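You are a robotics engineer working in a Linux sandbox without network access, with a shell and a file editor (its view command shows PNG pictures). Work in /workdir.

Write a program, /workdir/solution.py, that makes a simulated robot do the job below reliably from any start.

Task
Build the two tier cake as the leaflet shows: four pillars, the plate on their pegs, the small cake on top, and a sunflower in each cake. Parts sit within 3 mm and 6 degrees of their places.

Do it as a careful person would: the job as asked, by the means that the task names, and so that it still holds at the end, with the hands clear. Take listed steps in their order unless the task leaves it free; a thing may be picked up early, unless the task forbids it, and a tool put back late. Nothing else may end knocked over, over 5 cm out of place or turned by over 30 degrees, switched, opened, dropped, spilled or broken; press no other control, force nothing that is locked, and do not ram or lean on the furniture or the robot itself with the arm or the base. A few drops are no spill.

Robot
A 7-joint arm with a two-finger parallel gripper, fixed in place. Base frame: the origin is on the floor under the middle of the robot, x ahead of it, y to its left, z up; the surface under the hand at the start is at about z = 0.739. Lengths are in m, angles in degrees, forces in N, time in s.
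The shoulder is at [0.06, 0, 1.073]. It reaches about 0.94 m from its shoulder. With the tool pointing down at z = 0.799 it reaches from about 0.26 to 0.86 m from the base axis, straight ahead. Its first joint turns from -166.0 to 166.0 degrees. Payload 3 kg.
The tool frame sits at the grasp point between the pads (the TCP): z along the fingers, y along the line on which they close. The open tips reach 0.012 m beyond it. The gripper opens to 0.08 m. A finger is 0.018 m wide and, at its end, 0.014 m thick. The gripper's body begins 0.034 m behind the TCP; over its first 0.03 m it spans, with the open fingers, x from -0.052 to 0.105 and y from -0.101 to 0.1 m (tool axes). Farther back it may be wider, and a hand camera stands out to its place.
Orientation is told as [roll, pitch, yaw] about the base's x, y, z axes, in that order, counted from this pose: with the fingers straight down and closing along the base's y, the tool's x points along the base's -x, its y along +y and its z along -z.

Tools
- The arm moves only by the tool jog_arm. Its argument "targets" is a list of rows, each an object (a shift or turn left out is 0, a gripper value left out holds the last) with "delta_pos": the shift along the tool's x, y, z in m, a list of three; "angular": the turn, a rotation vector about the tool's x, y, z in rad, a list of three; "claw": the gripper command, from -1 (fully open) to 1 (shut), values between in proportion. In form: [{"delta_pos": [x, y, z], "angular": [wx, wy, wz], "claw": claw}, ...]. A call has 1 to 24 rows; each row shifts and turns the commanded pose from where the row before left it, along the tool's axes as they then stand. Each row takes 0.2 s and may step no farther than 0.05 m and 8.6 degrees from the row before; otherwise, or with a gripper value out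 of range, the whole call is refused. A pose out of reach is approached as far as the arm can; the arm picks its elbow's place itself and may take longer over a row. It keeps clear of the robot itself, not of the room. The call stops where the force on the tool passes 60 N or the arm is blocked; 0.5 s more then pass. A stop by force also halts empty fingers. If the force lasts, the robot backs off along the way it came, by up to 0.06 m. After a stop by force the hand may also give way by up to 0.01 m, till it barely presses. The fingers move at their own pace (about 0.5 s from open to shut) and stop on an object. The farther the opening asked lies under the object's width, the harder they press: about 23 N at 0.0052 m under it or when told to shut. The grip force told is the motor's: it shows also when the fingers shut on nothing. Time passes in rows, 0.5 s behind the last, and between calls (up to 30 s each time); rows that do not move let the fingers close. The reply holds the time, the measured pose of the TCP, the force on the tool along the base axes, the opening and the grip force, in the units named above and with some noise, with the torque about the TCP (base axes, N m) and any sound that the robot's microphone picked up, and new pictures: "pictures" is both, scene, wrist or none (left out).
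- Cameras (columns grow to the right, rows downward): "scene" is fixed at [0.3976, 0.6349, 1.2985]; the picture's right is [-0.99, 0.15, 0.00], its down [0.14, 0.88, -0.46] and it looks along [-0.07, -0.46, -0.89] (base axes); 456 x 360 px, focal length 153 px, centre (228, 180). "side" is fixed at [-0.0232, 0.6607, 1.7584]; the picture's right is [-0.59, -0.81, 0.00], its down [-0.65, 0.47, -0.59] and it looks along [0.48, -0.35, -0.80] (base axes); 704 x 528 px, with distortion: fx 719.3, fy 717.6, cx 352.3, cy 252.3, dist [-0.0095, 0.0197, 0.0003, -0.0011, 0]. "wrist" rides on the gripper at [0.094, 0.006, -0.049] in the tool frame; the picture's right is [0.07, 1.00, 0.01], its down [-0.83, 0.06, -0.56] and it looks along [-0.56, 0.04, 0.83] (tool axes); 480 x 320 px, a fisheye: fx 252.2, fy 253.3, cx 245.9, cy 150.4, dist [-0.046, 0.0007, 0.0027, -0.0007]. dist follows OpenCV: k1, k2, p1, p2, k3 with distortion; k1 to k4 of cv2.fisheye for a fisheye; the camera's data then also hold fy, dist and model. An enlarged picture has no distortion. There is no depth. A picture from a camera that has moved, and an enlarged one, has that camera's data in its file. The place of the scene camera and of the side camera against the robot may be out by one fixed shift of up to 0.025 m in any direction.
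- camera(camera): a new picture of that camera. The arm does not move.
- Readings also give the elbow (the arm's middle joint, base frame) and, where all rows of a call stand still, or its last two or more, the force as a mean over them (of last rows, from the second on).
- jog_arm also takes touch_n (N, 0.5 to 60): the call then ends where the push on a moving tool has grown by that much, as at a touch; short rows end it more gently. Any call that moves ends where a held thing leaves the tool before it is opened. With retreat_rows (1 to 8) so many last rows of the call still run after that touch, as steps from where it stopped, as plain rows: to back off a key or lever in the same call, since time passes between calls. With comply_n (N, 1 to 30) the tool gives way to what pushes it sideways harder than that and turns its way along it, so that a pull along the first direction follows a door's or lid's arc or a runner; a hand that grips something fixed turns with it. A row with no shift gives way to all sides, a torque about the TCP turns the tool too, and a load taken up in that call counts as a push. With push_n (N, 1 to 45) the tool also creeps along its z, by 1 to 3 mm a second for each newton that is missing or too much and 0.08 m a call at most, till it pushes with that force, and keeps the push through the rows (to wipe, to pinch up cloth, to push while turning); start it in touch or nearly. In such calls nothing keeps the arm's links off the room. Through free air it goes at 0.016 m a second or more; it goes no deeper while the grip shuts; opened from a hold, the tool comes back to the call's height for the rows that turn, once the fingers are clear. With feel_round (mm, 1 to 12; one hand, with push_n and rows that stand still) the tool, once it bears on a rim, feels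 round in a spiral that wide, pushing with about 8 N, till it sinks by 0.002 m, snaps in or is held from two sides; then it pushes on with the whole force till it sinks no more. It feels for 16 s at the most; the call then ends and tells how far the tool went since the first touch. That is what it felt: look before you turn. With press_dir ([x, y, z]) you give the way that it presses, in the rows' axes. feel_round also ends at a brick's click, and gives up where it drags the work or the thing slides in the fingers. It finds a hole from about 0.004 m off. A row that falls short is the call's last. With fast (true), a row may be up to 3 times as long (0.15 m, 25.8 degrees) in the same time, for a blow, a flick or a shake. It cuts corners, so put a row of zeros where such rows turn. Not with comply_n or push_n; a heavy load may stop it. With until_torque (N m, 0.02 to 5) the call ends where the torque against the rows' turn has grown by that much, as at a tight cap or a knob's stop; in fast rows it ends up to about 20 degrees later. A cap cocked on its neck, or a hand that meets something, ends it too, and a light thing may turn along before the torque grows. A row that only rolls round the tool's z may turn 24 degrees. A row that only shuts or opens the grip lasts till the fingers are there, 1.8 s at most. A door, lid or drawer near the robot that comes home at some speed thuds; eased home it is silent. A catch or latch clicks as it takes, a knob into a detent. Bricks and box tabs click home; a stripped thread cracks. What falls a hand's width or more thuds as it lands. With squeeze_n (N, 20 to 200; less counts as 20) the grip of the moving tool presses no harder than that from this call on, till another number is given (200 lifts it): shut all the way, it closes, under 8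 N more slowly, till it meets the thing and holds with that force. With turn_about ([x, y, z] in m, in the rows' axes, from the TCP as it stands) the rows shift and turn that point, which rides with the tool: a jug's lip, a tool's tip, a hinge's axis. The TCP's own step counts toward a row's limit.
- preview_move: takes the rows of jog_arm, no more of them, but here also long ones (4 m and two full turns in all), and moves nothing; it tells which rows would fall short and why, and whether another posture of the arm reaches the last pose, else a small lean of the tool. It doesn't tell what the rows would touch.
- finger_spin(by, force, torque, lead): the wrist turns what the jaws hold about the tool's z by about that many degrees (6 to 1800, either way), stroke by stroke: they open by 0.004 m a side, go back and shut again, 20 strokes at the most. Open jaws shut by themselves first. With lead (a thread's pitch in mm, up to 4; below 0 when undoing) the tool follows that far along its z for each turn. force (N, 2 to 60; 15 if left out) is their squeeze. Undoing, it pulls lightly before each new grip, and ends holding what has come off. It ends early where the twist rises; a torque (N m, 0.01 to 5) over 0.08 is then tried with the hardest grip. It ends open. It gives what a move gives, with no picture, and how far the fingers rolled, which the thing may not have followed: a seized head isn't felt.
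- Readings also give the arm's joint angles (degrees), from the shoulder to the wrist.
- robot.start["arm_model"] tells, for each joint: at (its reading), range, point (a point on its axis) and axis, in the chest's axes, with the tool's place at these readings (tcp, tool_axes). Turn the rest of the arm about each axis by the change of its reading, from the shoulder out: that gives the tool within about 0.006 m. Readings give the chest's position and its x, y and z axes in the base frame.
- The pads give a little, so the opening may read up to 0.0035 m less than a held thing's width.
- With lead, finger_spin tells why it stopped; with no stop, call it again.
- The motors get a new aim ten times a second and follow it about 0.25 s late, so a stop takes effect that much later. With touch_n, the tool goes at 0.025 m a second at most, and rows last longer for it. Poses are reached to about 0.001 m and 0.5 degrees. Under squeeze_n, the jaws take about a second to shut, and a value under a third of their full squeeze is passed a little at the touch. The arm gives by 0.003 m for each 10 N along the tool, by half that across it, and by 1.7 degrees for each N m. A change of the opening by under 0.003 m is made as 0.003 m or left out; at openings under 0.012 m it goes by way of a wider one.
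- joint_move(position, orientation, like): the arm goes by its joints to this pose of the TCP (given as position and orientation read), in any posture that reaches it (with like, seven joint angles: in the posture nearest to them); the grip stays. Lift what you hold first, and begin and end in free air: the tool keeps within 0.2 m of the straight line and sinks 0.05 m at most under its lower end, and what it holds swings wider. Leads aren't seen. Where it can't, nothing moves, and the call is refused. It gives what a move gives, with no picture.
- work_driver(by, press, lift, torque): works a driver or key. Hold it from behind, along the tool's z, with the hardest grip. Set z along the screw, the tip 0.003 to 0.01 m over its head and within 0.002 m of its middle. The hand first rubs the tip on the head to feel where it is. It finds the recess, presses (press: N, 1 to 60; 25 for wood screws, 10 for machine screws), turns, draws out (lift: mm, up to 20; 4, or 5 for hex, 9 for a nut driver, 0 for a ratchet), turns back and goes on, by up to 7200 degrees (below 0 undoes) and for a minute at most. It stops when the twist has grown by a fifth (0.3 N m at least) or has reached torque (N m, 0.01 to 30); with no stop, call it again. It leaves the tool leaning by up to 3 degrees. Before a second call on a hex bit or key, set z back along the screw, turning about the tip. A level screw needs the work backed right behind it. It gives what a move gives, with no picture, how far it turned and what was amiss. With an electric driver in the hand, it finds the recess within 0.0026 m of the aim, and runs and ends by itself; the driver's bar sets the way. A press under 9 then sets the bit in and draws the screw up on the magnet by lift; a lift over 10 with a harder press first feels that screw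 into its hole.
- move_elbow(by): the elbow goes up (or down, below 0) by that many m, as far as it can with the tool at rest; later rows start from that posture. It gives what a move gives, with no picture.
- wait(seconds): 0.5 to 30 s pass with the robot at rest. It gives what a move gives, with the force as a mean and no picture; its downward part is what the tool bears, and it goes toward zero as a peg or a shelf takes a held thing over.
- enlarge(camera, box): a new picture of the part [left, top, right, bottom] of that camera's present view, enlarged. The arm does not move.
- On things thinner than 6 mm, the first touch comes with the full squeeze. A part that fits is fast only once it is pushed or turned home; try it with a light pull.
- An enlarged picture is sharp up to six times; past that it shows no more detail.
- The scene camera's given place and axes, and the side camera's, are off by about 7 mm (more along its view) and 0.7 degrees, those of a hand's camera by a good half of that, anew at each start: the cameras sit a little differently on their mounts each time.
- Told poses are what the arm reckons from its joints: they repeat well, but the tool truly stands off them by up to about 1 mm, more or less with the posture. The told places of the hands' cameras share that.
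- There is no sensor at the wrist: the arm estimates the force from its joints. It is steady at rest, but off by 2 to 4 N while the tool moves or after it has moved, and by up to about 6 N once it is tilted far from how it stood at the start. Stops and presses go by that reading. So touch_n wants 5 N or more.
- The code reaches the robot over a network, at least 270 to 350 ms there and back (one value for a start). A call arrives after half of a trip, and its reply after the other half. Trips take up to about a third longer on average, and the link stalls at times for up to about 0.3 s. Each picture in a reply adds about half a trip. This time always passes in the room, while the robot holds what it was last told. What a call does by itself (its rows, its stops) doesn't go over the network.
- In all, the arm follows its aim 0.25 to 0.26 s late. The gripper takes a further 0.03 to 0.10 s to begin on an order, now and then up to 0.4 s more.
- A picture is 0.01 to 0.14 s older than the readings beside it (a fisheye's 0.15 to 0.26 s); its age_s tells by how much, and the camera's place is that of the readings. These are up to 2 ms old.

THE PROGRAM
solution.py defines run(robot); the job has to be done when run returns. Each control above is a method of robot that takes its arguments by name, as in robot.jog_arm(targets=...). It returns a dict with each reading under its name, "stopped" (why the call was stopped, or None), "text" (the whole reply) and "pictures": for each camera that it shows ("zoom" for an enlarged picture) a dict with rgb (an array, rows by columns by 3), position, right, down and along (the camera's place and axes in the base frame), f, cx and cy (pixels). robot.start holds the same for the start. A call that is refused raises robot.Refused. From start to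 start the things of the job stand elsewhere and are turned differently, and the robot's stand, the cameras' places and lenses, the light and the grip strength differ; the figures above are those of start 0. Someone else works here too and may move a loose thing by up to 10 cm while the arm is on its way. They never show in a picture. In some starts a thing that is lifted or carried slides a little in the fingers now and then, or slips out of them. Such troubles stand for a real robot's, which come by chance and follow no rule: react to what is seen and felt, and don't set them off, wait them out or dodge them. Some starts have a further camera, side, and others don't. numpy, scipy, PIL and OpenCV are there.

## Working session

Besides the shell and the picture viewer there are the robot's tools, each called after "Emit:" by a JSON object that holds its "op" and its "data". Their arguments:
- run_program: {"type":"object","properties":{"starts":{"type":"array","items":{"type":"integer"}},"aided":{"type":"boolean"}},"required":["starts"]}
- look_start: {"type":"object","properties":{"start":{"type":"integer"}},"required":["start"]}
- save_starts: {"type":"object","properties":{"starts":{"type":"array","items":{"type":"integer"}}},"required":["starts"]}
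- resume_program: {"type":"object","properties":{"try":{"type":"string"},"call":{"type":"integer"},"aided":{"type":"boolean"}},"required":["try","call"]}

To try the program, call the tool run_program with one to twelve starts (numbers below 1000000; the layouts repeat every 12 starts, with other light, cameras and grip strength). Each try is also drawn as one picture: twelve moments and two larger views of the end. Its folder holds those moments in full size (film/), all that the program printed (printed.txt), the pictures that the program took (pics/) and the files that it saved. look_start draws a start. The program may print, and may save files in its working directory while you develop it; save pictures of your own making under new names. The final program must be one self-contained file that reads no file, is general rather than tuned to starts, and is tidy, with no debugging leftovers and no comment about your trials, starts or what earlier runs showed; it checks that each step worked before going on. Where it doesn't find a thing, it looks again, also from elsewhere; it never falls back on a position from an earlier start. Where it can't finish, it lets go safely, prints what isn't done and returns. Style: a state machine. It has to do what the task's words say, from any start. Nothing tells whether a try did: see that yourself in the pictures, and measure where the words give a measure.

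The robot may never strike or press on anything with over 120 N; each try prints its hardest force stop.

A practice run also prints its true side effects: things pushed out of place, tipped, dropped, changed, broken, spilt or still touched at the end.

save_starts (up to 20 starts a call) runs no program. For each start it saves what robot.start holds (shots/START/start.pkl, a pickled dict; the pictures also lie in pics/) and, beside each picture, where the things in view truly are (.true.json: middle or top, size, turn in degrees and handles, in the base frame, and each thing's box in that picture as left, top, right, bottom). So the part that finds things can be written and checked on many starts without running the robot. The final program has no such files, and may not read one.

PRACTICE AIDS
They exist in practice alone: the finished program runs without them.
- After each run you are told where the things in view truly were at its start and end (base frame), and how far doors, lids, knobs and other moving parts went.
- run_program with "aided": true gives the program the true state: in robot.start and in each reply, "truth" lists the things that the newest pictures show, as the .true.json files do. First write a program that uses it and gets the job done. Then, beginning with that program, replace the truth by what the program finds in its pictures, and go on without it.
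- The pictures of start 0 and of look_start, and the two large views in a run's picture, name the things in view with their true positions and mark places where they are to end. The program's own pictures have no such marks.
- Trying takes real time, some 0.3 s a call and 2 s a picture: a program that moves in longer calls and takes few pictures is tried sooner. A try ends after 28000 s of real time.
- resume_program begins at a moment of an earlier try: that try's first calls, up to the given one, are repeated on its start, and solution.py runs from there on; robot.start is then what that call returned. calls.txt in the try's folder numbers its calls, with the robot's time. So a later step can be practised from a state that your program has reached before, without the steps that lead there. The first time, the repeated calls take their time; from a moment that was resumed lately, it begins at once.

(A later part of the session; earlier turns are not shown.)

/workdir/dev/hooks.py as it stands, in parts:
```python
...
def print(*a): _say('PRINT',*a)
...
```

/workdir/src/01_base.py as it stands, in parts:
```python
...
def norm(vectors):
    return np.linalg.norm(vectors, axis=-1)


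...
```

View /workdir/runs/078_start173/film.png

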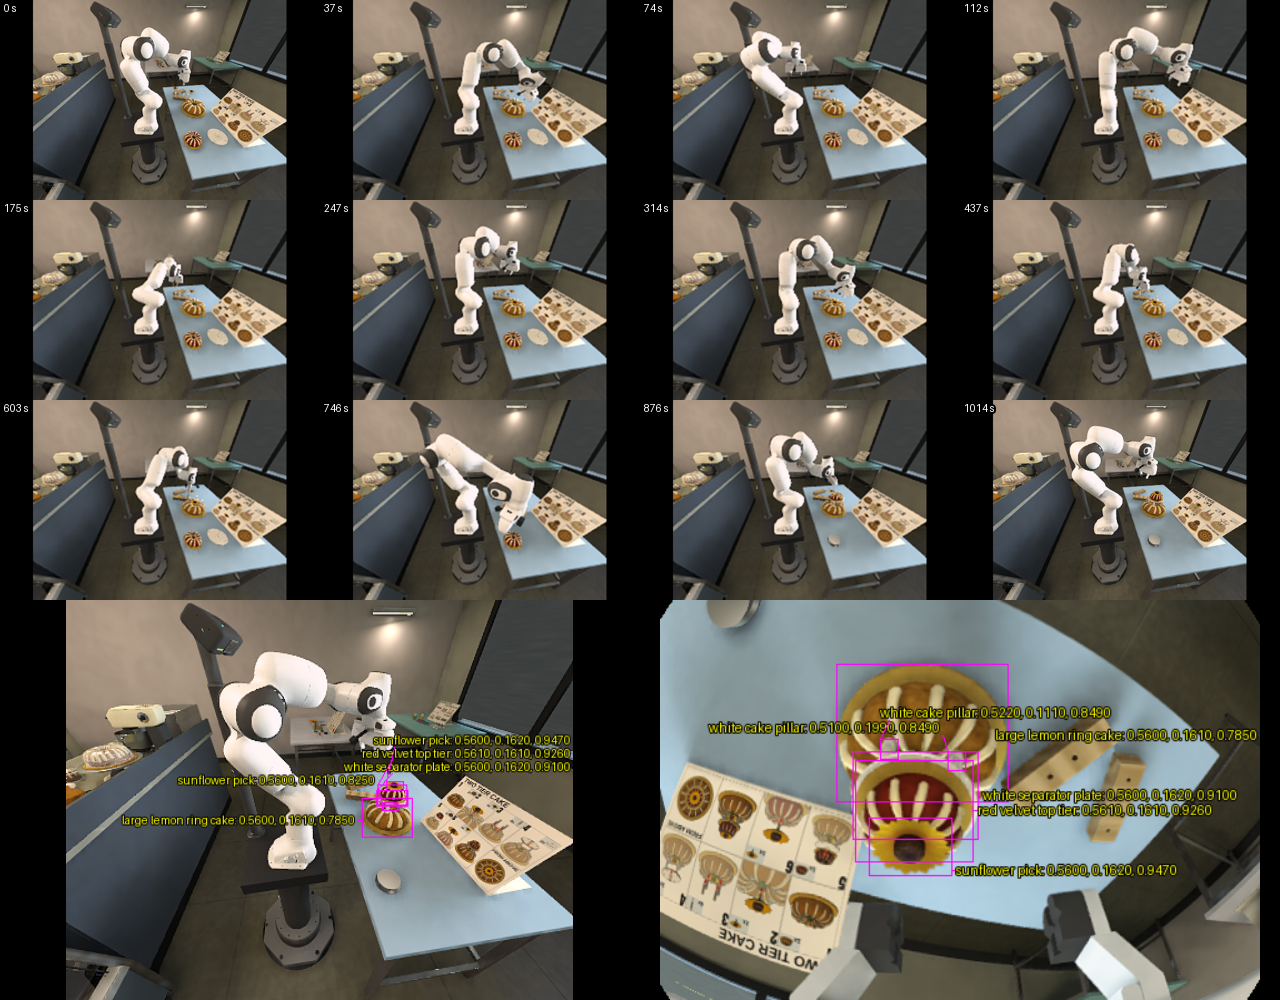

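```bash
cd /workdir && cat > /tmp/m78.py <<'E'
import numpy as np
D={
172:([0.343,0.462,0.779],-9,[[0.393,0.497,0.842],[0.307,0.511,0.842],[0.379,0.411,0.842],[0.293,0.426,0.842]],[[0.343,0.462,0.818],[0.344,0.461,0.901],[0.342,0.461,0.917],[0.343,0.461,0.937]],-10),
173:([0.56,0.161,0.785],-82,[[0.598,0.211,0.849],[0.51,0.199,0.849],[0.61,0.124,0.849],[0.522,0.111,0.849]],[[0.56,0.161,0.825],[0.56,0.162,0.91],[0.561,0.161,0.926],[0.56,0.162,0.947]],-172),
174:([0.436,0.236,0.782],-172,[[0.474,0.286,0.846],[0.386,0.274,0.846],[0.487,0.198,0.846],[0.399,0.186,0.846]],[[0.436,0.236,0.822],[0.437,0.236,0.907],[0.436,0.236,0.923],[0.437,0.236,0.944]],98),
175:([0.566,-0.348,0.788],-129,[[0.631,-0.341,0.855],[0.558,-0.282,0.855],[0.573,-0.414,0.855],[0.5,-0.355,0.855]],[[0.566,-0.348,0.83],[0.565,-0.348,0.919],[0.566,-0.347,0.936],[0.565,-0.347,0.958]],-129),
176:([0.514,0.272,0.792],-135,[[0.576,0.271,0.855],[0.514,0.333,0.855],[0.514,0.21,0.855],[0.452,0.272,0.855]],[[0.514,0.272,0.832],[0.515,0.271,0.915],[0.514,0.272,0.931],[0.515,0.272,0.951]],-45),
177:([0.595,0.14,0.784],-98,[[0.643,0.177,0.846],[0.558,0.189,0.846],[0.632,0.091,0.846],[0.546,0.103,0.846]],[[0.595,0.14,0.823],[0.594,0.14,0.906],[0.594,0.141,0.921],[0.594,0.14,0.941]],-8),
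178:([0.577,0.217,0.786],-110,[[0.635,0.244,0.851],[0.55,0.276,0.851],[0.604,0.159,0.851],[0.519,0.19,0.851]],[[0.578,0.218,0.827],[0.577,0.217,0.914],[0.578,0.217,0.93],[0.577,0.218,0.951]],160),
179:([0.525,0.382,0.791],50,[[0.59,0.388,0.858],[0.519,0.448,0.858],[0.53,0.317,0.858],[0.459,0.377,0.858]],[[0.525,0.383,0.833],[0.524,0.383,0.921],[0.525,0.382,0.938],[0.524,0.384,0.959]],-40),
180:([0.454,0.202,0.789],-96,[[0.504,0.243,0.855],[0.413,0.253,0.855],[0.495,0.152,0.855],[0.403,0.161,0.855]],[[0.454,0.202,0.83],[0.454,0.203,0.919],[0.454,0.202,0.935],[0.454,0.202,0.957]],-96),
181:([0.258,0.486,0.792],-120,[[0.242,0.546,0.855],[0.198,0.47,0.855],[0.317,0.502,0.855],[0.274,0.427,0.855]],[[0.259,0.486,0.832],[0.257,0.486,0.915],[0.258,0.485,0.931],[0.258,0.487,0.951]],-30),
182:([0.326,0.396,0.785],-67,[[0.351,0.456,0.85],[0.267,0.42,0.85],[0.386,0.372,0.85],[0.302,0.336,0.85]],[[0.326,0.396,0.825],[0.326,0.396,0.913],[0.327,0.396,0.929],[0.326,0.396,0.95]],-67),
183:([0.509,0.147,0.794],-76,[[0.542,0.201,0.859],[0.454,0.18,0.859],[0.563,0.114,0.859],[0.476,0.092,0.859]],[[0.508,0.147,0.835],[0.508,0.147,0.921],[0.509,0.146,0.938],[0.508,0.147,0.958]],104)}
for s,(c,a,P,Q,pa) in D.items():
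    P=(np.array(P)-c)*1e3;Q=(np.array(Q)-c)*1e3
    r=np.linalg.norm(P[:,:2],axis=1).mean(); k=r/64
    S=np.array([[r*np.cos(t),r*np.sin(t)] for t in np.radians(a+90*np.arange(4))])
    pe=np.linalg.norm(P[:,None,:2]-S,axis=2).min(1).max()
    print(s,'scale %.3f'%k,'pillar xy %.1f z %.1f'%(pe,np.abs(P[:,2]-65*k).max()),'xy',np.linalg.norm(Q[:,:2],axis=1).round(1),'dz',(Q[:,2]-np.array([40.5,127.5,144,165])*k).round(1),'plate turn',(pa-a+45)%90-45)
E
python /tmp/m78.py; head -5 runs/078_start183/calls.txt | cut -c1-250; ls runs/078_start183/pics | wc -l; ls runs/078_start183/pics | sed -n 1,12p; cat tools/mont.py
```

```text
172 scale 0.960 pillar xy 46.9 z 0.6 xy [0.  1.4 1.4 1. ] dz [ 0.1 -0.5 -0.3 -0.5] plate turn -1
173 scale 0.979 pillar xy 47.8 z 0.4 xy [0. 1. 1. 1.] dz [0.4 0.2 0.  0.5] plate turn 0
174 scale 0.982 pillar xy 48.1 z 0.2 xy [0. 1. 0. 1.] dz [ 0.2 -0.2 -0.4 -0. ] plate turn 0
175 scale 1.034 pillar xy 50.7 z 0.2 xy [0.  1.  1.  1.4] dz [ 0.1 -0.8 -0.8 -0.5] plate turn 0
176 scale 0.965 pillar xy 47.4 z 0.3 xy [0.  1.4 0.  1. ] dz [ 0.9 -0.   0.1 -0.2] plate turn 0
177 scale 0.956 pillar xy 46.9 z 0.2 xy [0.  1.  1.4 1. ] dz [ 0.3  0.1 -0.7 -0.8] plate turn 0
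178 scale 1.003 pillar xy 49.0 z 0.2 xy [1.4 0.  1.  1. ] dz [ 0.4  0.1 -0.5 -0.5] plate turn 0
179 scale 1.027 pillar xy 50.3 z 0.2 xy [1.  1.4 0.  2.2] dz [ 0.4 -1.  -0.9 -1.5] plate turn 0
180 scale 1.016 pillar xy 49.7 z 0.1 xy [0. 1. 0. 0.] dz [-0.2  0.4 -0.4  0.3] plate turn 0
181 scale 0.963 pillar xy 47.3 z 0.4 xy [1. 1. 1. 1.] dz [1.  0.3 0.4 0.2] plate turn 0
182 scale 1.008 pillar xy 49.2 z 0.5 xy [0. 0. 1. 0.] dz [-0.8 -0.5 -1.1 -1.2] plate turn 0
183 scale 0.996 pillar xy 48.9 z 0.3 xy [1. 1. 1. 1.] dz [ 0.7  0.1  0.6 -0.3] plate turn 0
1 0.2 s camera
2 2.5 s jog_arm
3 3.8 s wait
4 4.0 s camera
5 6.6 s jog_arm
258
000_scene.json
000_scene.png
000_side.json
000_side.png
000_wrist.json
000_wrist.png
001_wrist.json
001_wrist.png
004_wrist.json
004_wrist.png
008_wrist.json
008_wrist.png
import sys
from PIL import Image, ImageDraw
# usage: mont.py out ncols width files...
out,n,W=sys.argv[1],int(sys.argv[2]),int(sys.argv[3])
fs=sys.argv[4:]
ims=[Image.open(f).convert('RGB') for f in fs]
ims=[im.resize((W,int(im.height*W/im.width)),Image.LANCZOS) for im in ims]
h=max(i.height for i in ims)
M=Image.new('RGB',(W*n,h*((len(ims)+n-1)//n)))
for i,im in enumerate(ims):
    ImageDraw.Draw(im).text((3,3),'/'.join(fs[i].split('/')[-3:])[-40:],fill=(255,0,255))
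    M.paste(im,((i%n)*W,(i//n)*h))
M.save(out)
```

```bash
cd /workdir && sed -n 60,100p runs/078_start183/calls.txt | cut -c1-130; echo; grep -n -i "left the tool\|stopped" runs/078_start1*/calls.txt | cut -c1-200 | head
```

```text
60 93.3 s camera
61 95.8 s jog_arm
62 97.4 s joint_move
63 98.7 s wait
64 99.0 s camera
65 101.5 s jog_arm
66 102.8 s wait
67 103.1 s camera
68 105.7 s jog_arm
69 107.0 s wait
70 107.2 s camera
71 109.8 s jog_arm
72 111.4 s joint_move
73 112.6 s wait
74 112.9 s camera
75 115.5 s jog_arm
76 116.7 s wait
77 117.0 s camera
78 119.6 s jog_arm
79 121.2 s joint_move
80 122.4 s wait
81 122.7 s camera
82 134.4 s jog_arm
83 135.7 s wait
84 136.0 s enlarge
85 138.7 s jog_arm
86 140.0 s wait
87 140.3 s enlarge
88 141.2 s preview_move
89 143.4 s jog_arm
90 144.7 s wait
91 147.4 s jog_arm
92 148.7 s wait
93 148.9 s enlarge
94 154.7 s jog_arm
95 156.5 s jog_arm
96 157.8 s wait
97 159.2 s jog_arm
98 160.4 s wait
99 161.7 s wait
100 163.0 s wait
```

```bash
cd /workdir && sed -i 's/a+90\*np.arange/a+45+90*np.arange/' /tmp/m78.py && python /tmp/m78.py | cut -c1-36; sed -n 100,175p runs/078_start183/calls.txt | tr '\n' ';' | cut -c1-1800; echo; ls runs/078_start183/pics/*.png | xargs -n1 basename | sed -n 26,56p | tr '\n' ' '; echo; ls runs/078_start173/pics/*.png | xargs -n1 basename | sed -n 26,66p | tr '\n' ' '
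```

```text
172 scale 0.960 pillar xy 1.3 z 0.6 
173 scale 0.979 pillar xy 0.7 z 0.4 
174 scale 0.982 pillar xy 0.8 z 0.2 
175 scale 1.034 pillar xy 1.1 z 0.2 
176 scale 0.965 pillar xy 1.0 z 0.3 
177 scale 0.956 pillar xy 0.9 z 0.2 
178 scale 1.003 pillar xy 0.8 z 0.2 
179 scale 1.027 pillar xy 0.9 z 0.2 
180 scale 1.016 pillar xy 0.6 z 0.1 
181 scale 0.963 pillar xy 0.5 z 0.4 
182 scale 1.008 pillar xy 0.9 z 0.5 
183 scale 0.996 pillar xy 0.6 z 0.3 
100 163.0 s wait;101 164.6 s jog_arm;102 165.8 s wait;103 168.4 s jog_arm;104 171.8 s jog_arm;105 173.1 s wait;106 173.4 s camera;107 175.6 s jog_arm;108 177.0 s wait;109 177.3 s camera;110 179.5 s jog_arm;111 180.8 s wait;112 181.0 s camera;113 183.2 s jog_arm;114 184.5 s wait;115 184.8 s camera;116 186.9 s jog_arm;117 188.5 s joint_move;118 189.8 s wait;119 190.1 s camera;120 192.2 s jog_arm;121 193.6 s wait;122 193.8 s camera;123 196.0 s jog_arm;124 197.3 s wait;125 197.6 s camera;126 200.1 s jog_arm;127 201.9 s joint_move;128 203.2 s wait;129 203.5 s camera;130 205.8 s jog_arm;131 207.1 s wait;132 207.4 s camera;133 209.7 s jog_arm;134 211.0 s wait;135 211.3 s camera;136 213.7 s jog_arm;137 214.9 s wait;138 215.2 s camera;139 217.6 s jog_arm;140 218.9 s wait;141 219.2 s camera;142 221.5 s jog_arm;143 223.0 s joint_move;144 224.4 s wait;145 224.7 s camera;146 227.0 s jog_arm;147 228.8 s joint_move;148 230.1 s wait;149 230.4 s camera;150 235.2 s jog_arm;151 236.8 s joint_move;152 238.1 s wait;153 238.4 s enlarge;154 256.0 s jog_arm;155 258.2 s jog_arm;156 259.5 s wait;157 259.8 s enlarge;158 262.5 s jog_arm;159 263.8 s wait;160 264.1 s enlarge;161 266.8 s preview_move;162 268.2 s jog_arm;163 269.4 s wait;164 275.1 s jog_arm;165 277.5 s jog_arm;166 278.8 s wait;167 279.1 s enlarge;168 284.6 s jog_arm;169 286.6 s jog_arm;170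 287.9 s wait;171 290.5 s jog_arm;172 291.8 s wait;173 292.1 s enlarge;174 292.7 s preview_move;175 298.3 s jog_arm;

088_wrist.png 093_wrist.png 097_wrist.png 101_wrist.png 105_zoom.png 108_zoom.png 115_zoom.png 131_wrist.png 134_wrist.png 137_wrist.png 141_wrist.png 145_wrist.png 149_wrist.png 152_wrist.png 157_wrist.png 160_wrist.png 163_wrist.png 167_wrist.png 170_wrist.png 174_wrist.png 179_wrist.png 183_zoom.png 188_zoom.png 191_zoom.png 199_zoom.png 206_zoom.png 211_zoom.png 215_zoom.png 218_zoom.png 225_zoom.png 231_zoom.png 
087_wrist.png 090_wrist.png 095_wrist.png 100_wrist.png 104_zoom.png 107_zoom.png 114_zoom.png 121_zoom.png 128_zoom.png 130_zoom.png 144_wrist.png 147_wrist.png 150_wrist.png 154_wrist.png 157_wrist.png 161_wrist.png 165_wrist.png 169_wrist.png 172_wrist.png 176_wrist.png 179_wrist.png 182_wrist.png 187_wrist.png 191_wrist.png 195_zoom.png 198_zoom.png 203_zoom.png 206_zoom.png 211_zoom.png 214_zoom.png 217_zoom.png 221_zoom.png 228_zoom.png 235_zoom.png 239_zoom.png 241_zoom.png 244_zoom.png 258_zoom.png 264_zoom.png 267_zoom.png 270_zoom.png 
```

```bash
cd /workdir && a=runs/078_start183/pics; b=runs/078_start173/pics; python tools/mont.py /tmp/inc.png 5 280 $a/105_zoom.png $a/115_zoom.png $a/188_zoom.png $a/191_zoom.png $a/199_zoom.png $b/130_zoom.png $b/195_zoom.png $b/203_zoom.png $b/221_zoom.png $b/235_zoom.png && python - <<'E'
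from PIL import Image, ImageDraw
M=Image.new('RGB',(4*420,3*280))
for i,s in enumerate(range(172,184)):
    im=Image.open(f'/workdir/runs/078_start{s}/film.png').convert('RGB').crop((660,600,1260,1000)).resize((420,280),Image.LANCZOS)
    ImageDraw.Draw(im).text((20,3),str(s),fill=(255,255,255))
    M.paste(im,(i%4*420,i//4*280))
M.save('/tmp/ends.png')
E
cmp solution.py runs/078_start183/solution.py && echo same
```

```text
same
```

View /tmp/inc.png

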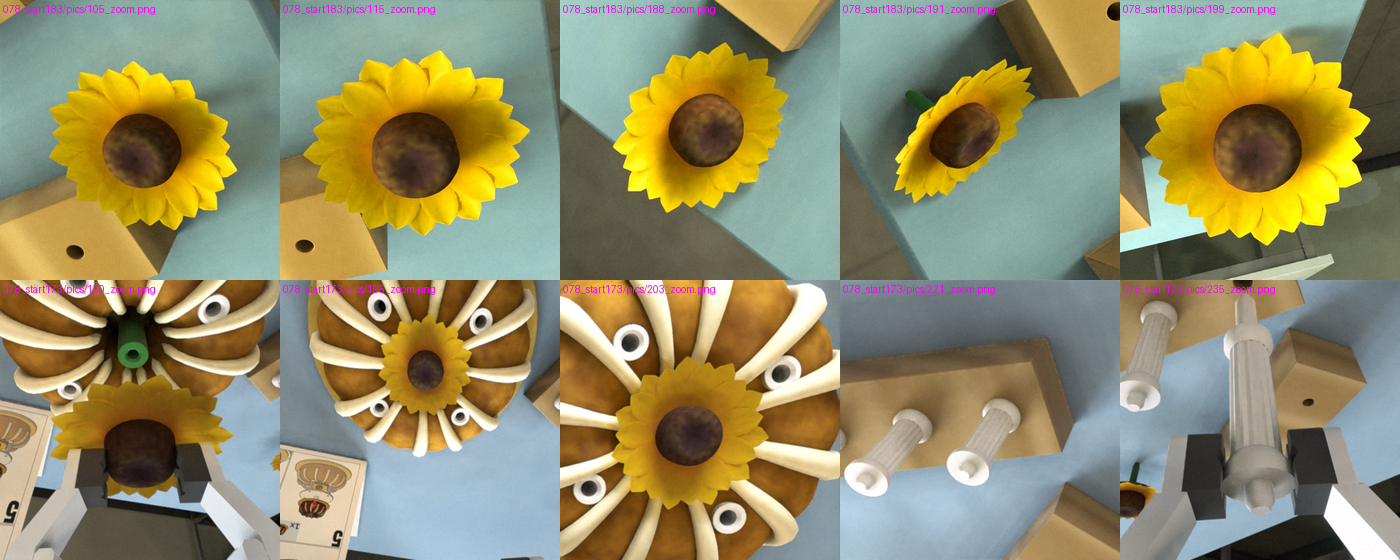

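View /tmp/ends.png

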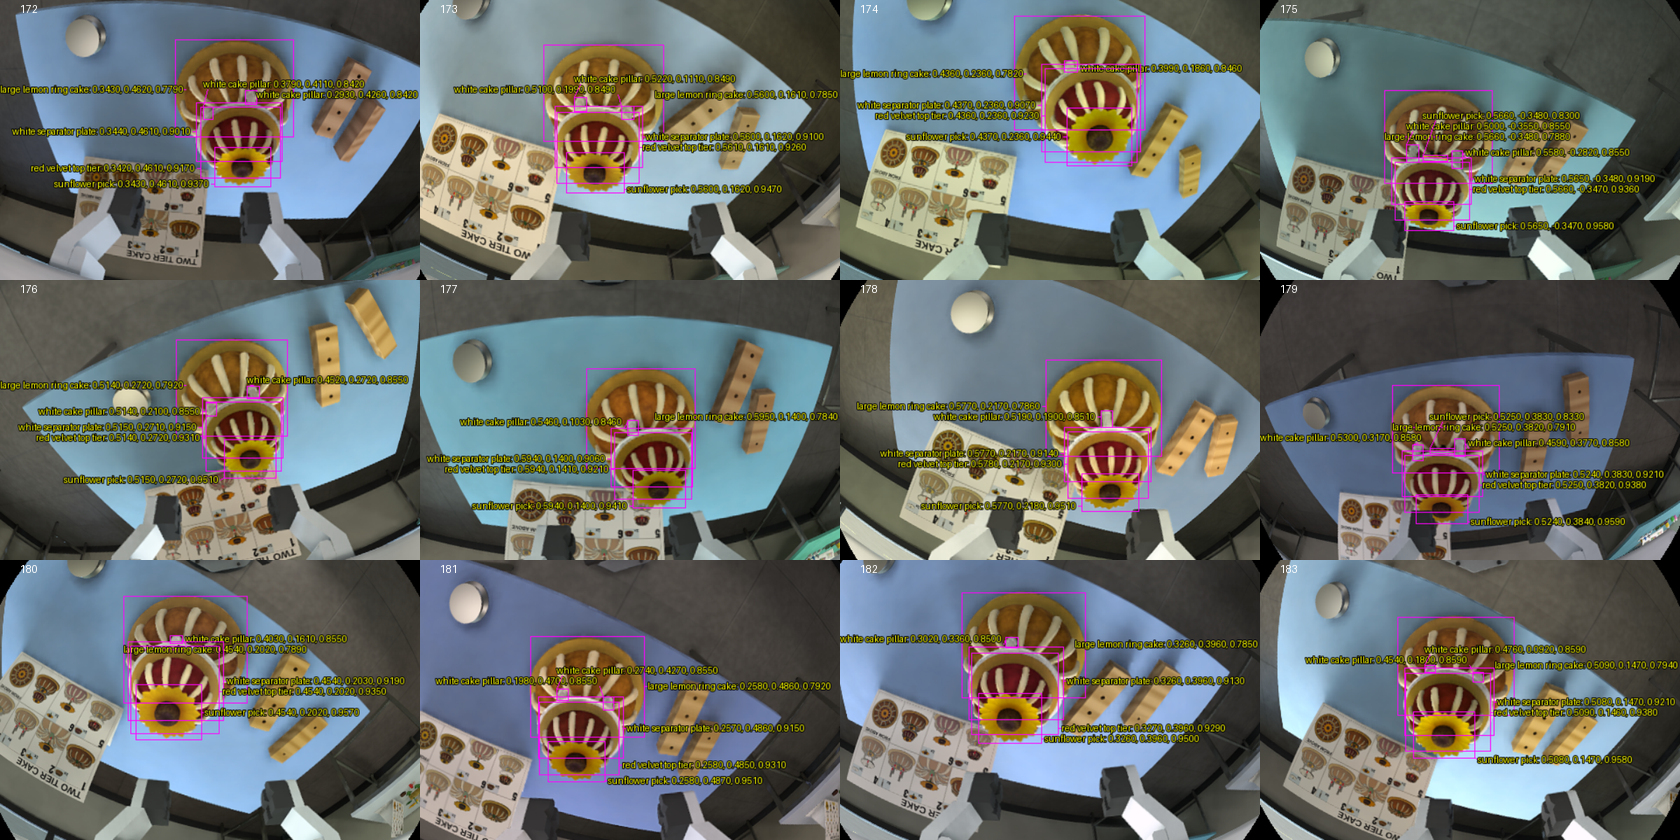

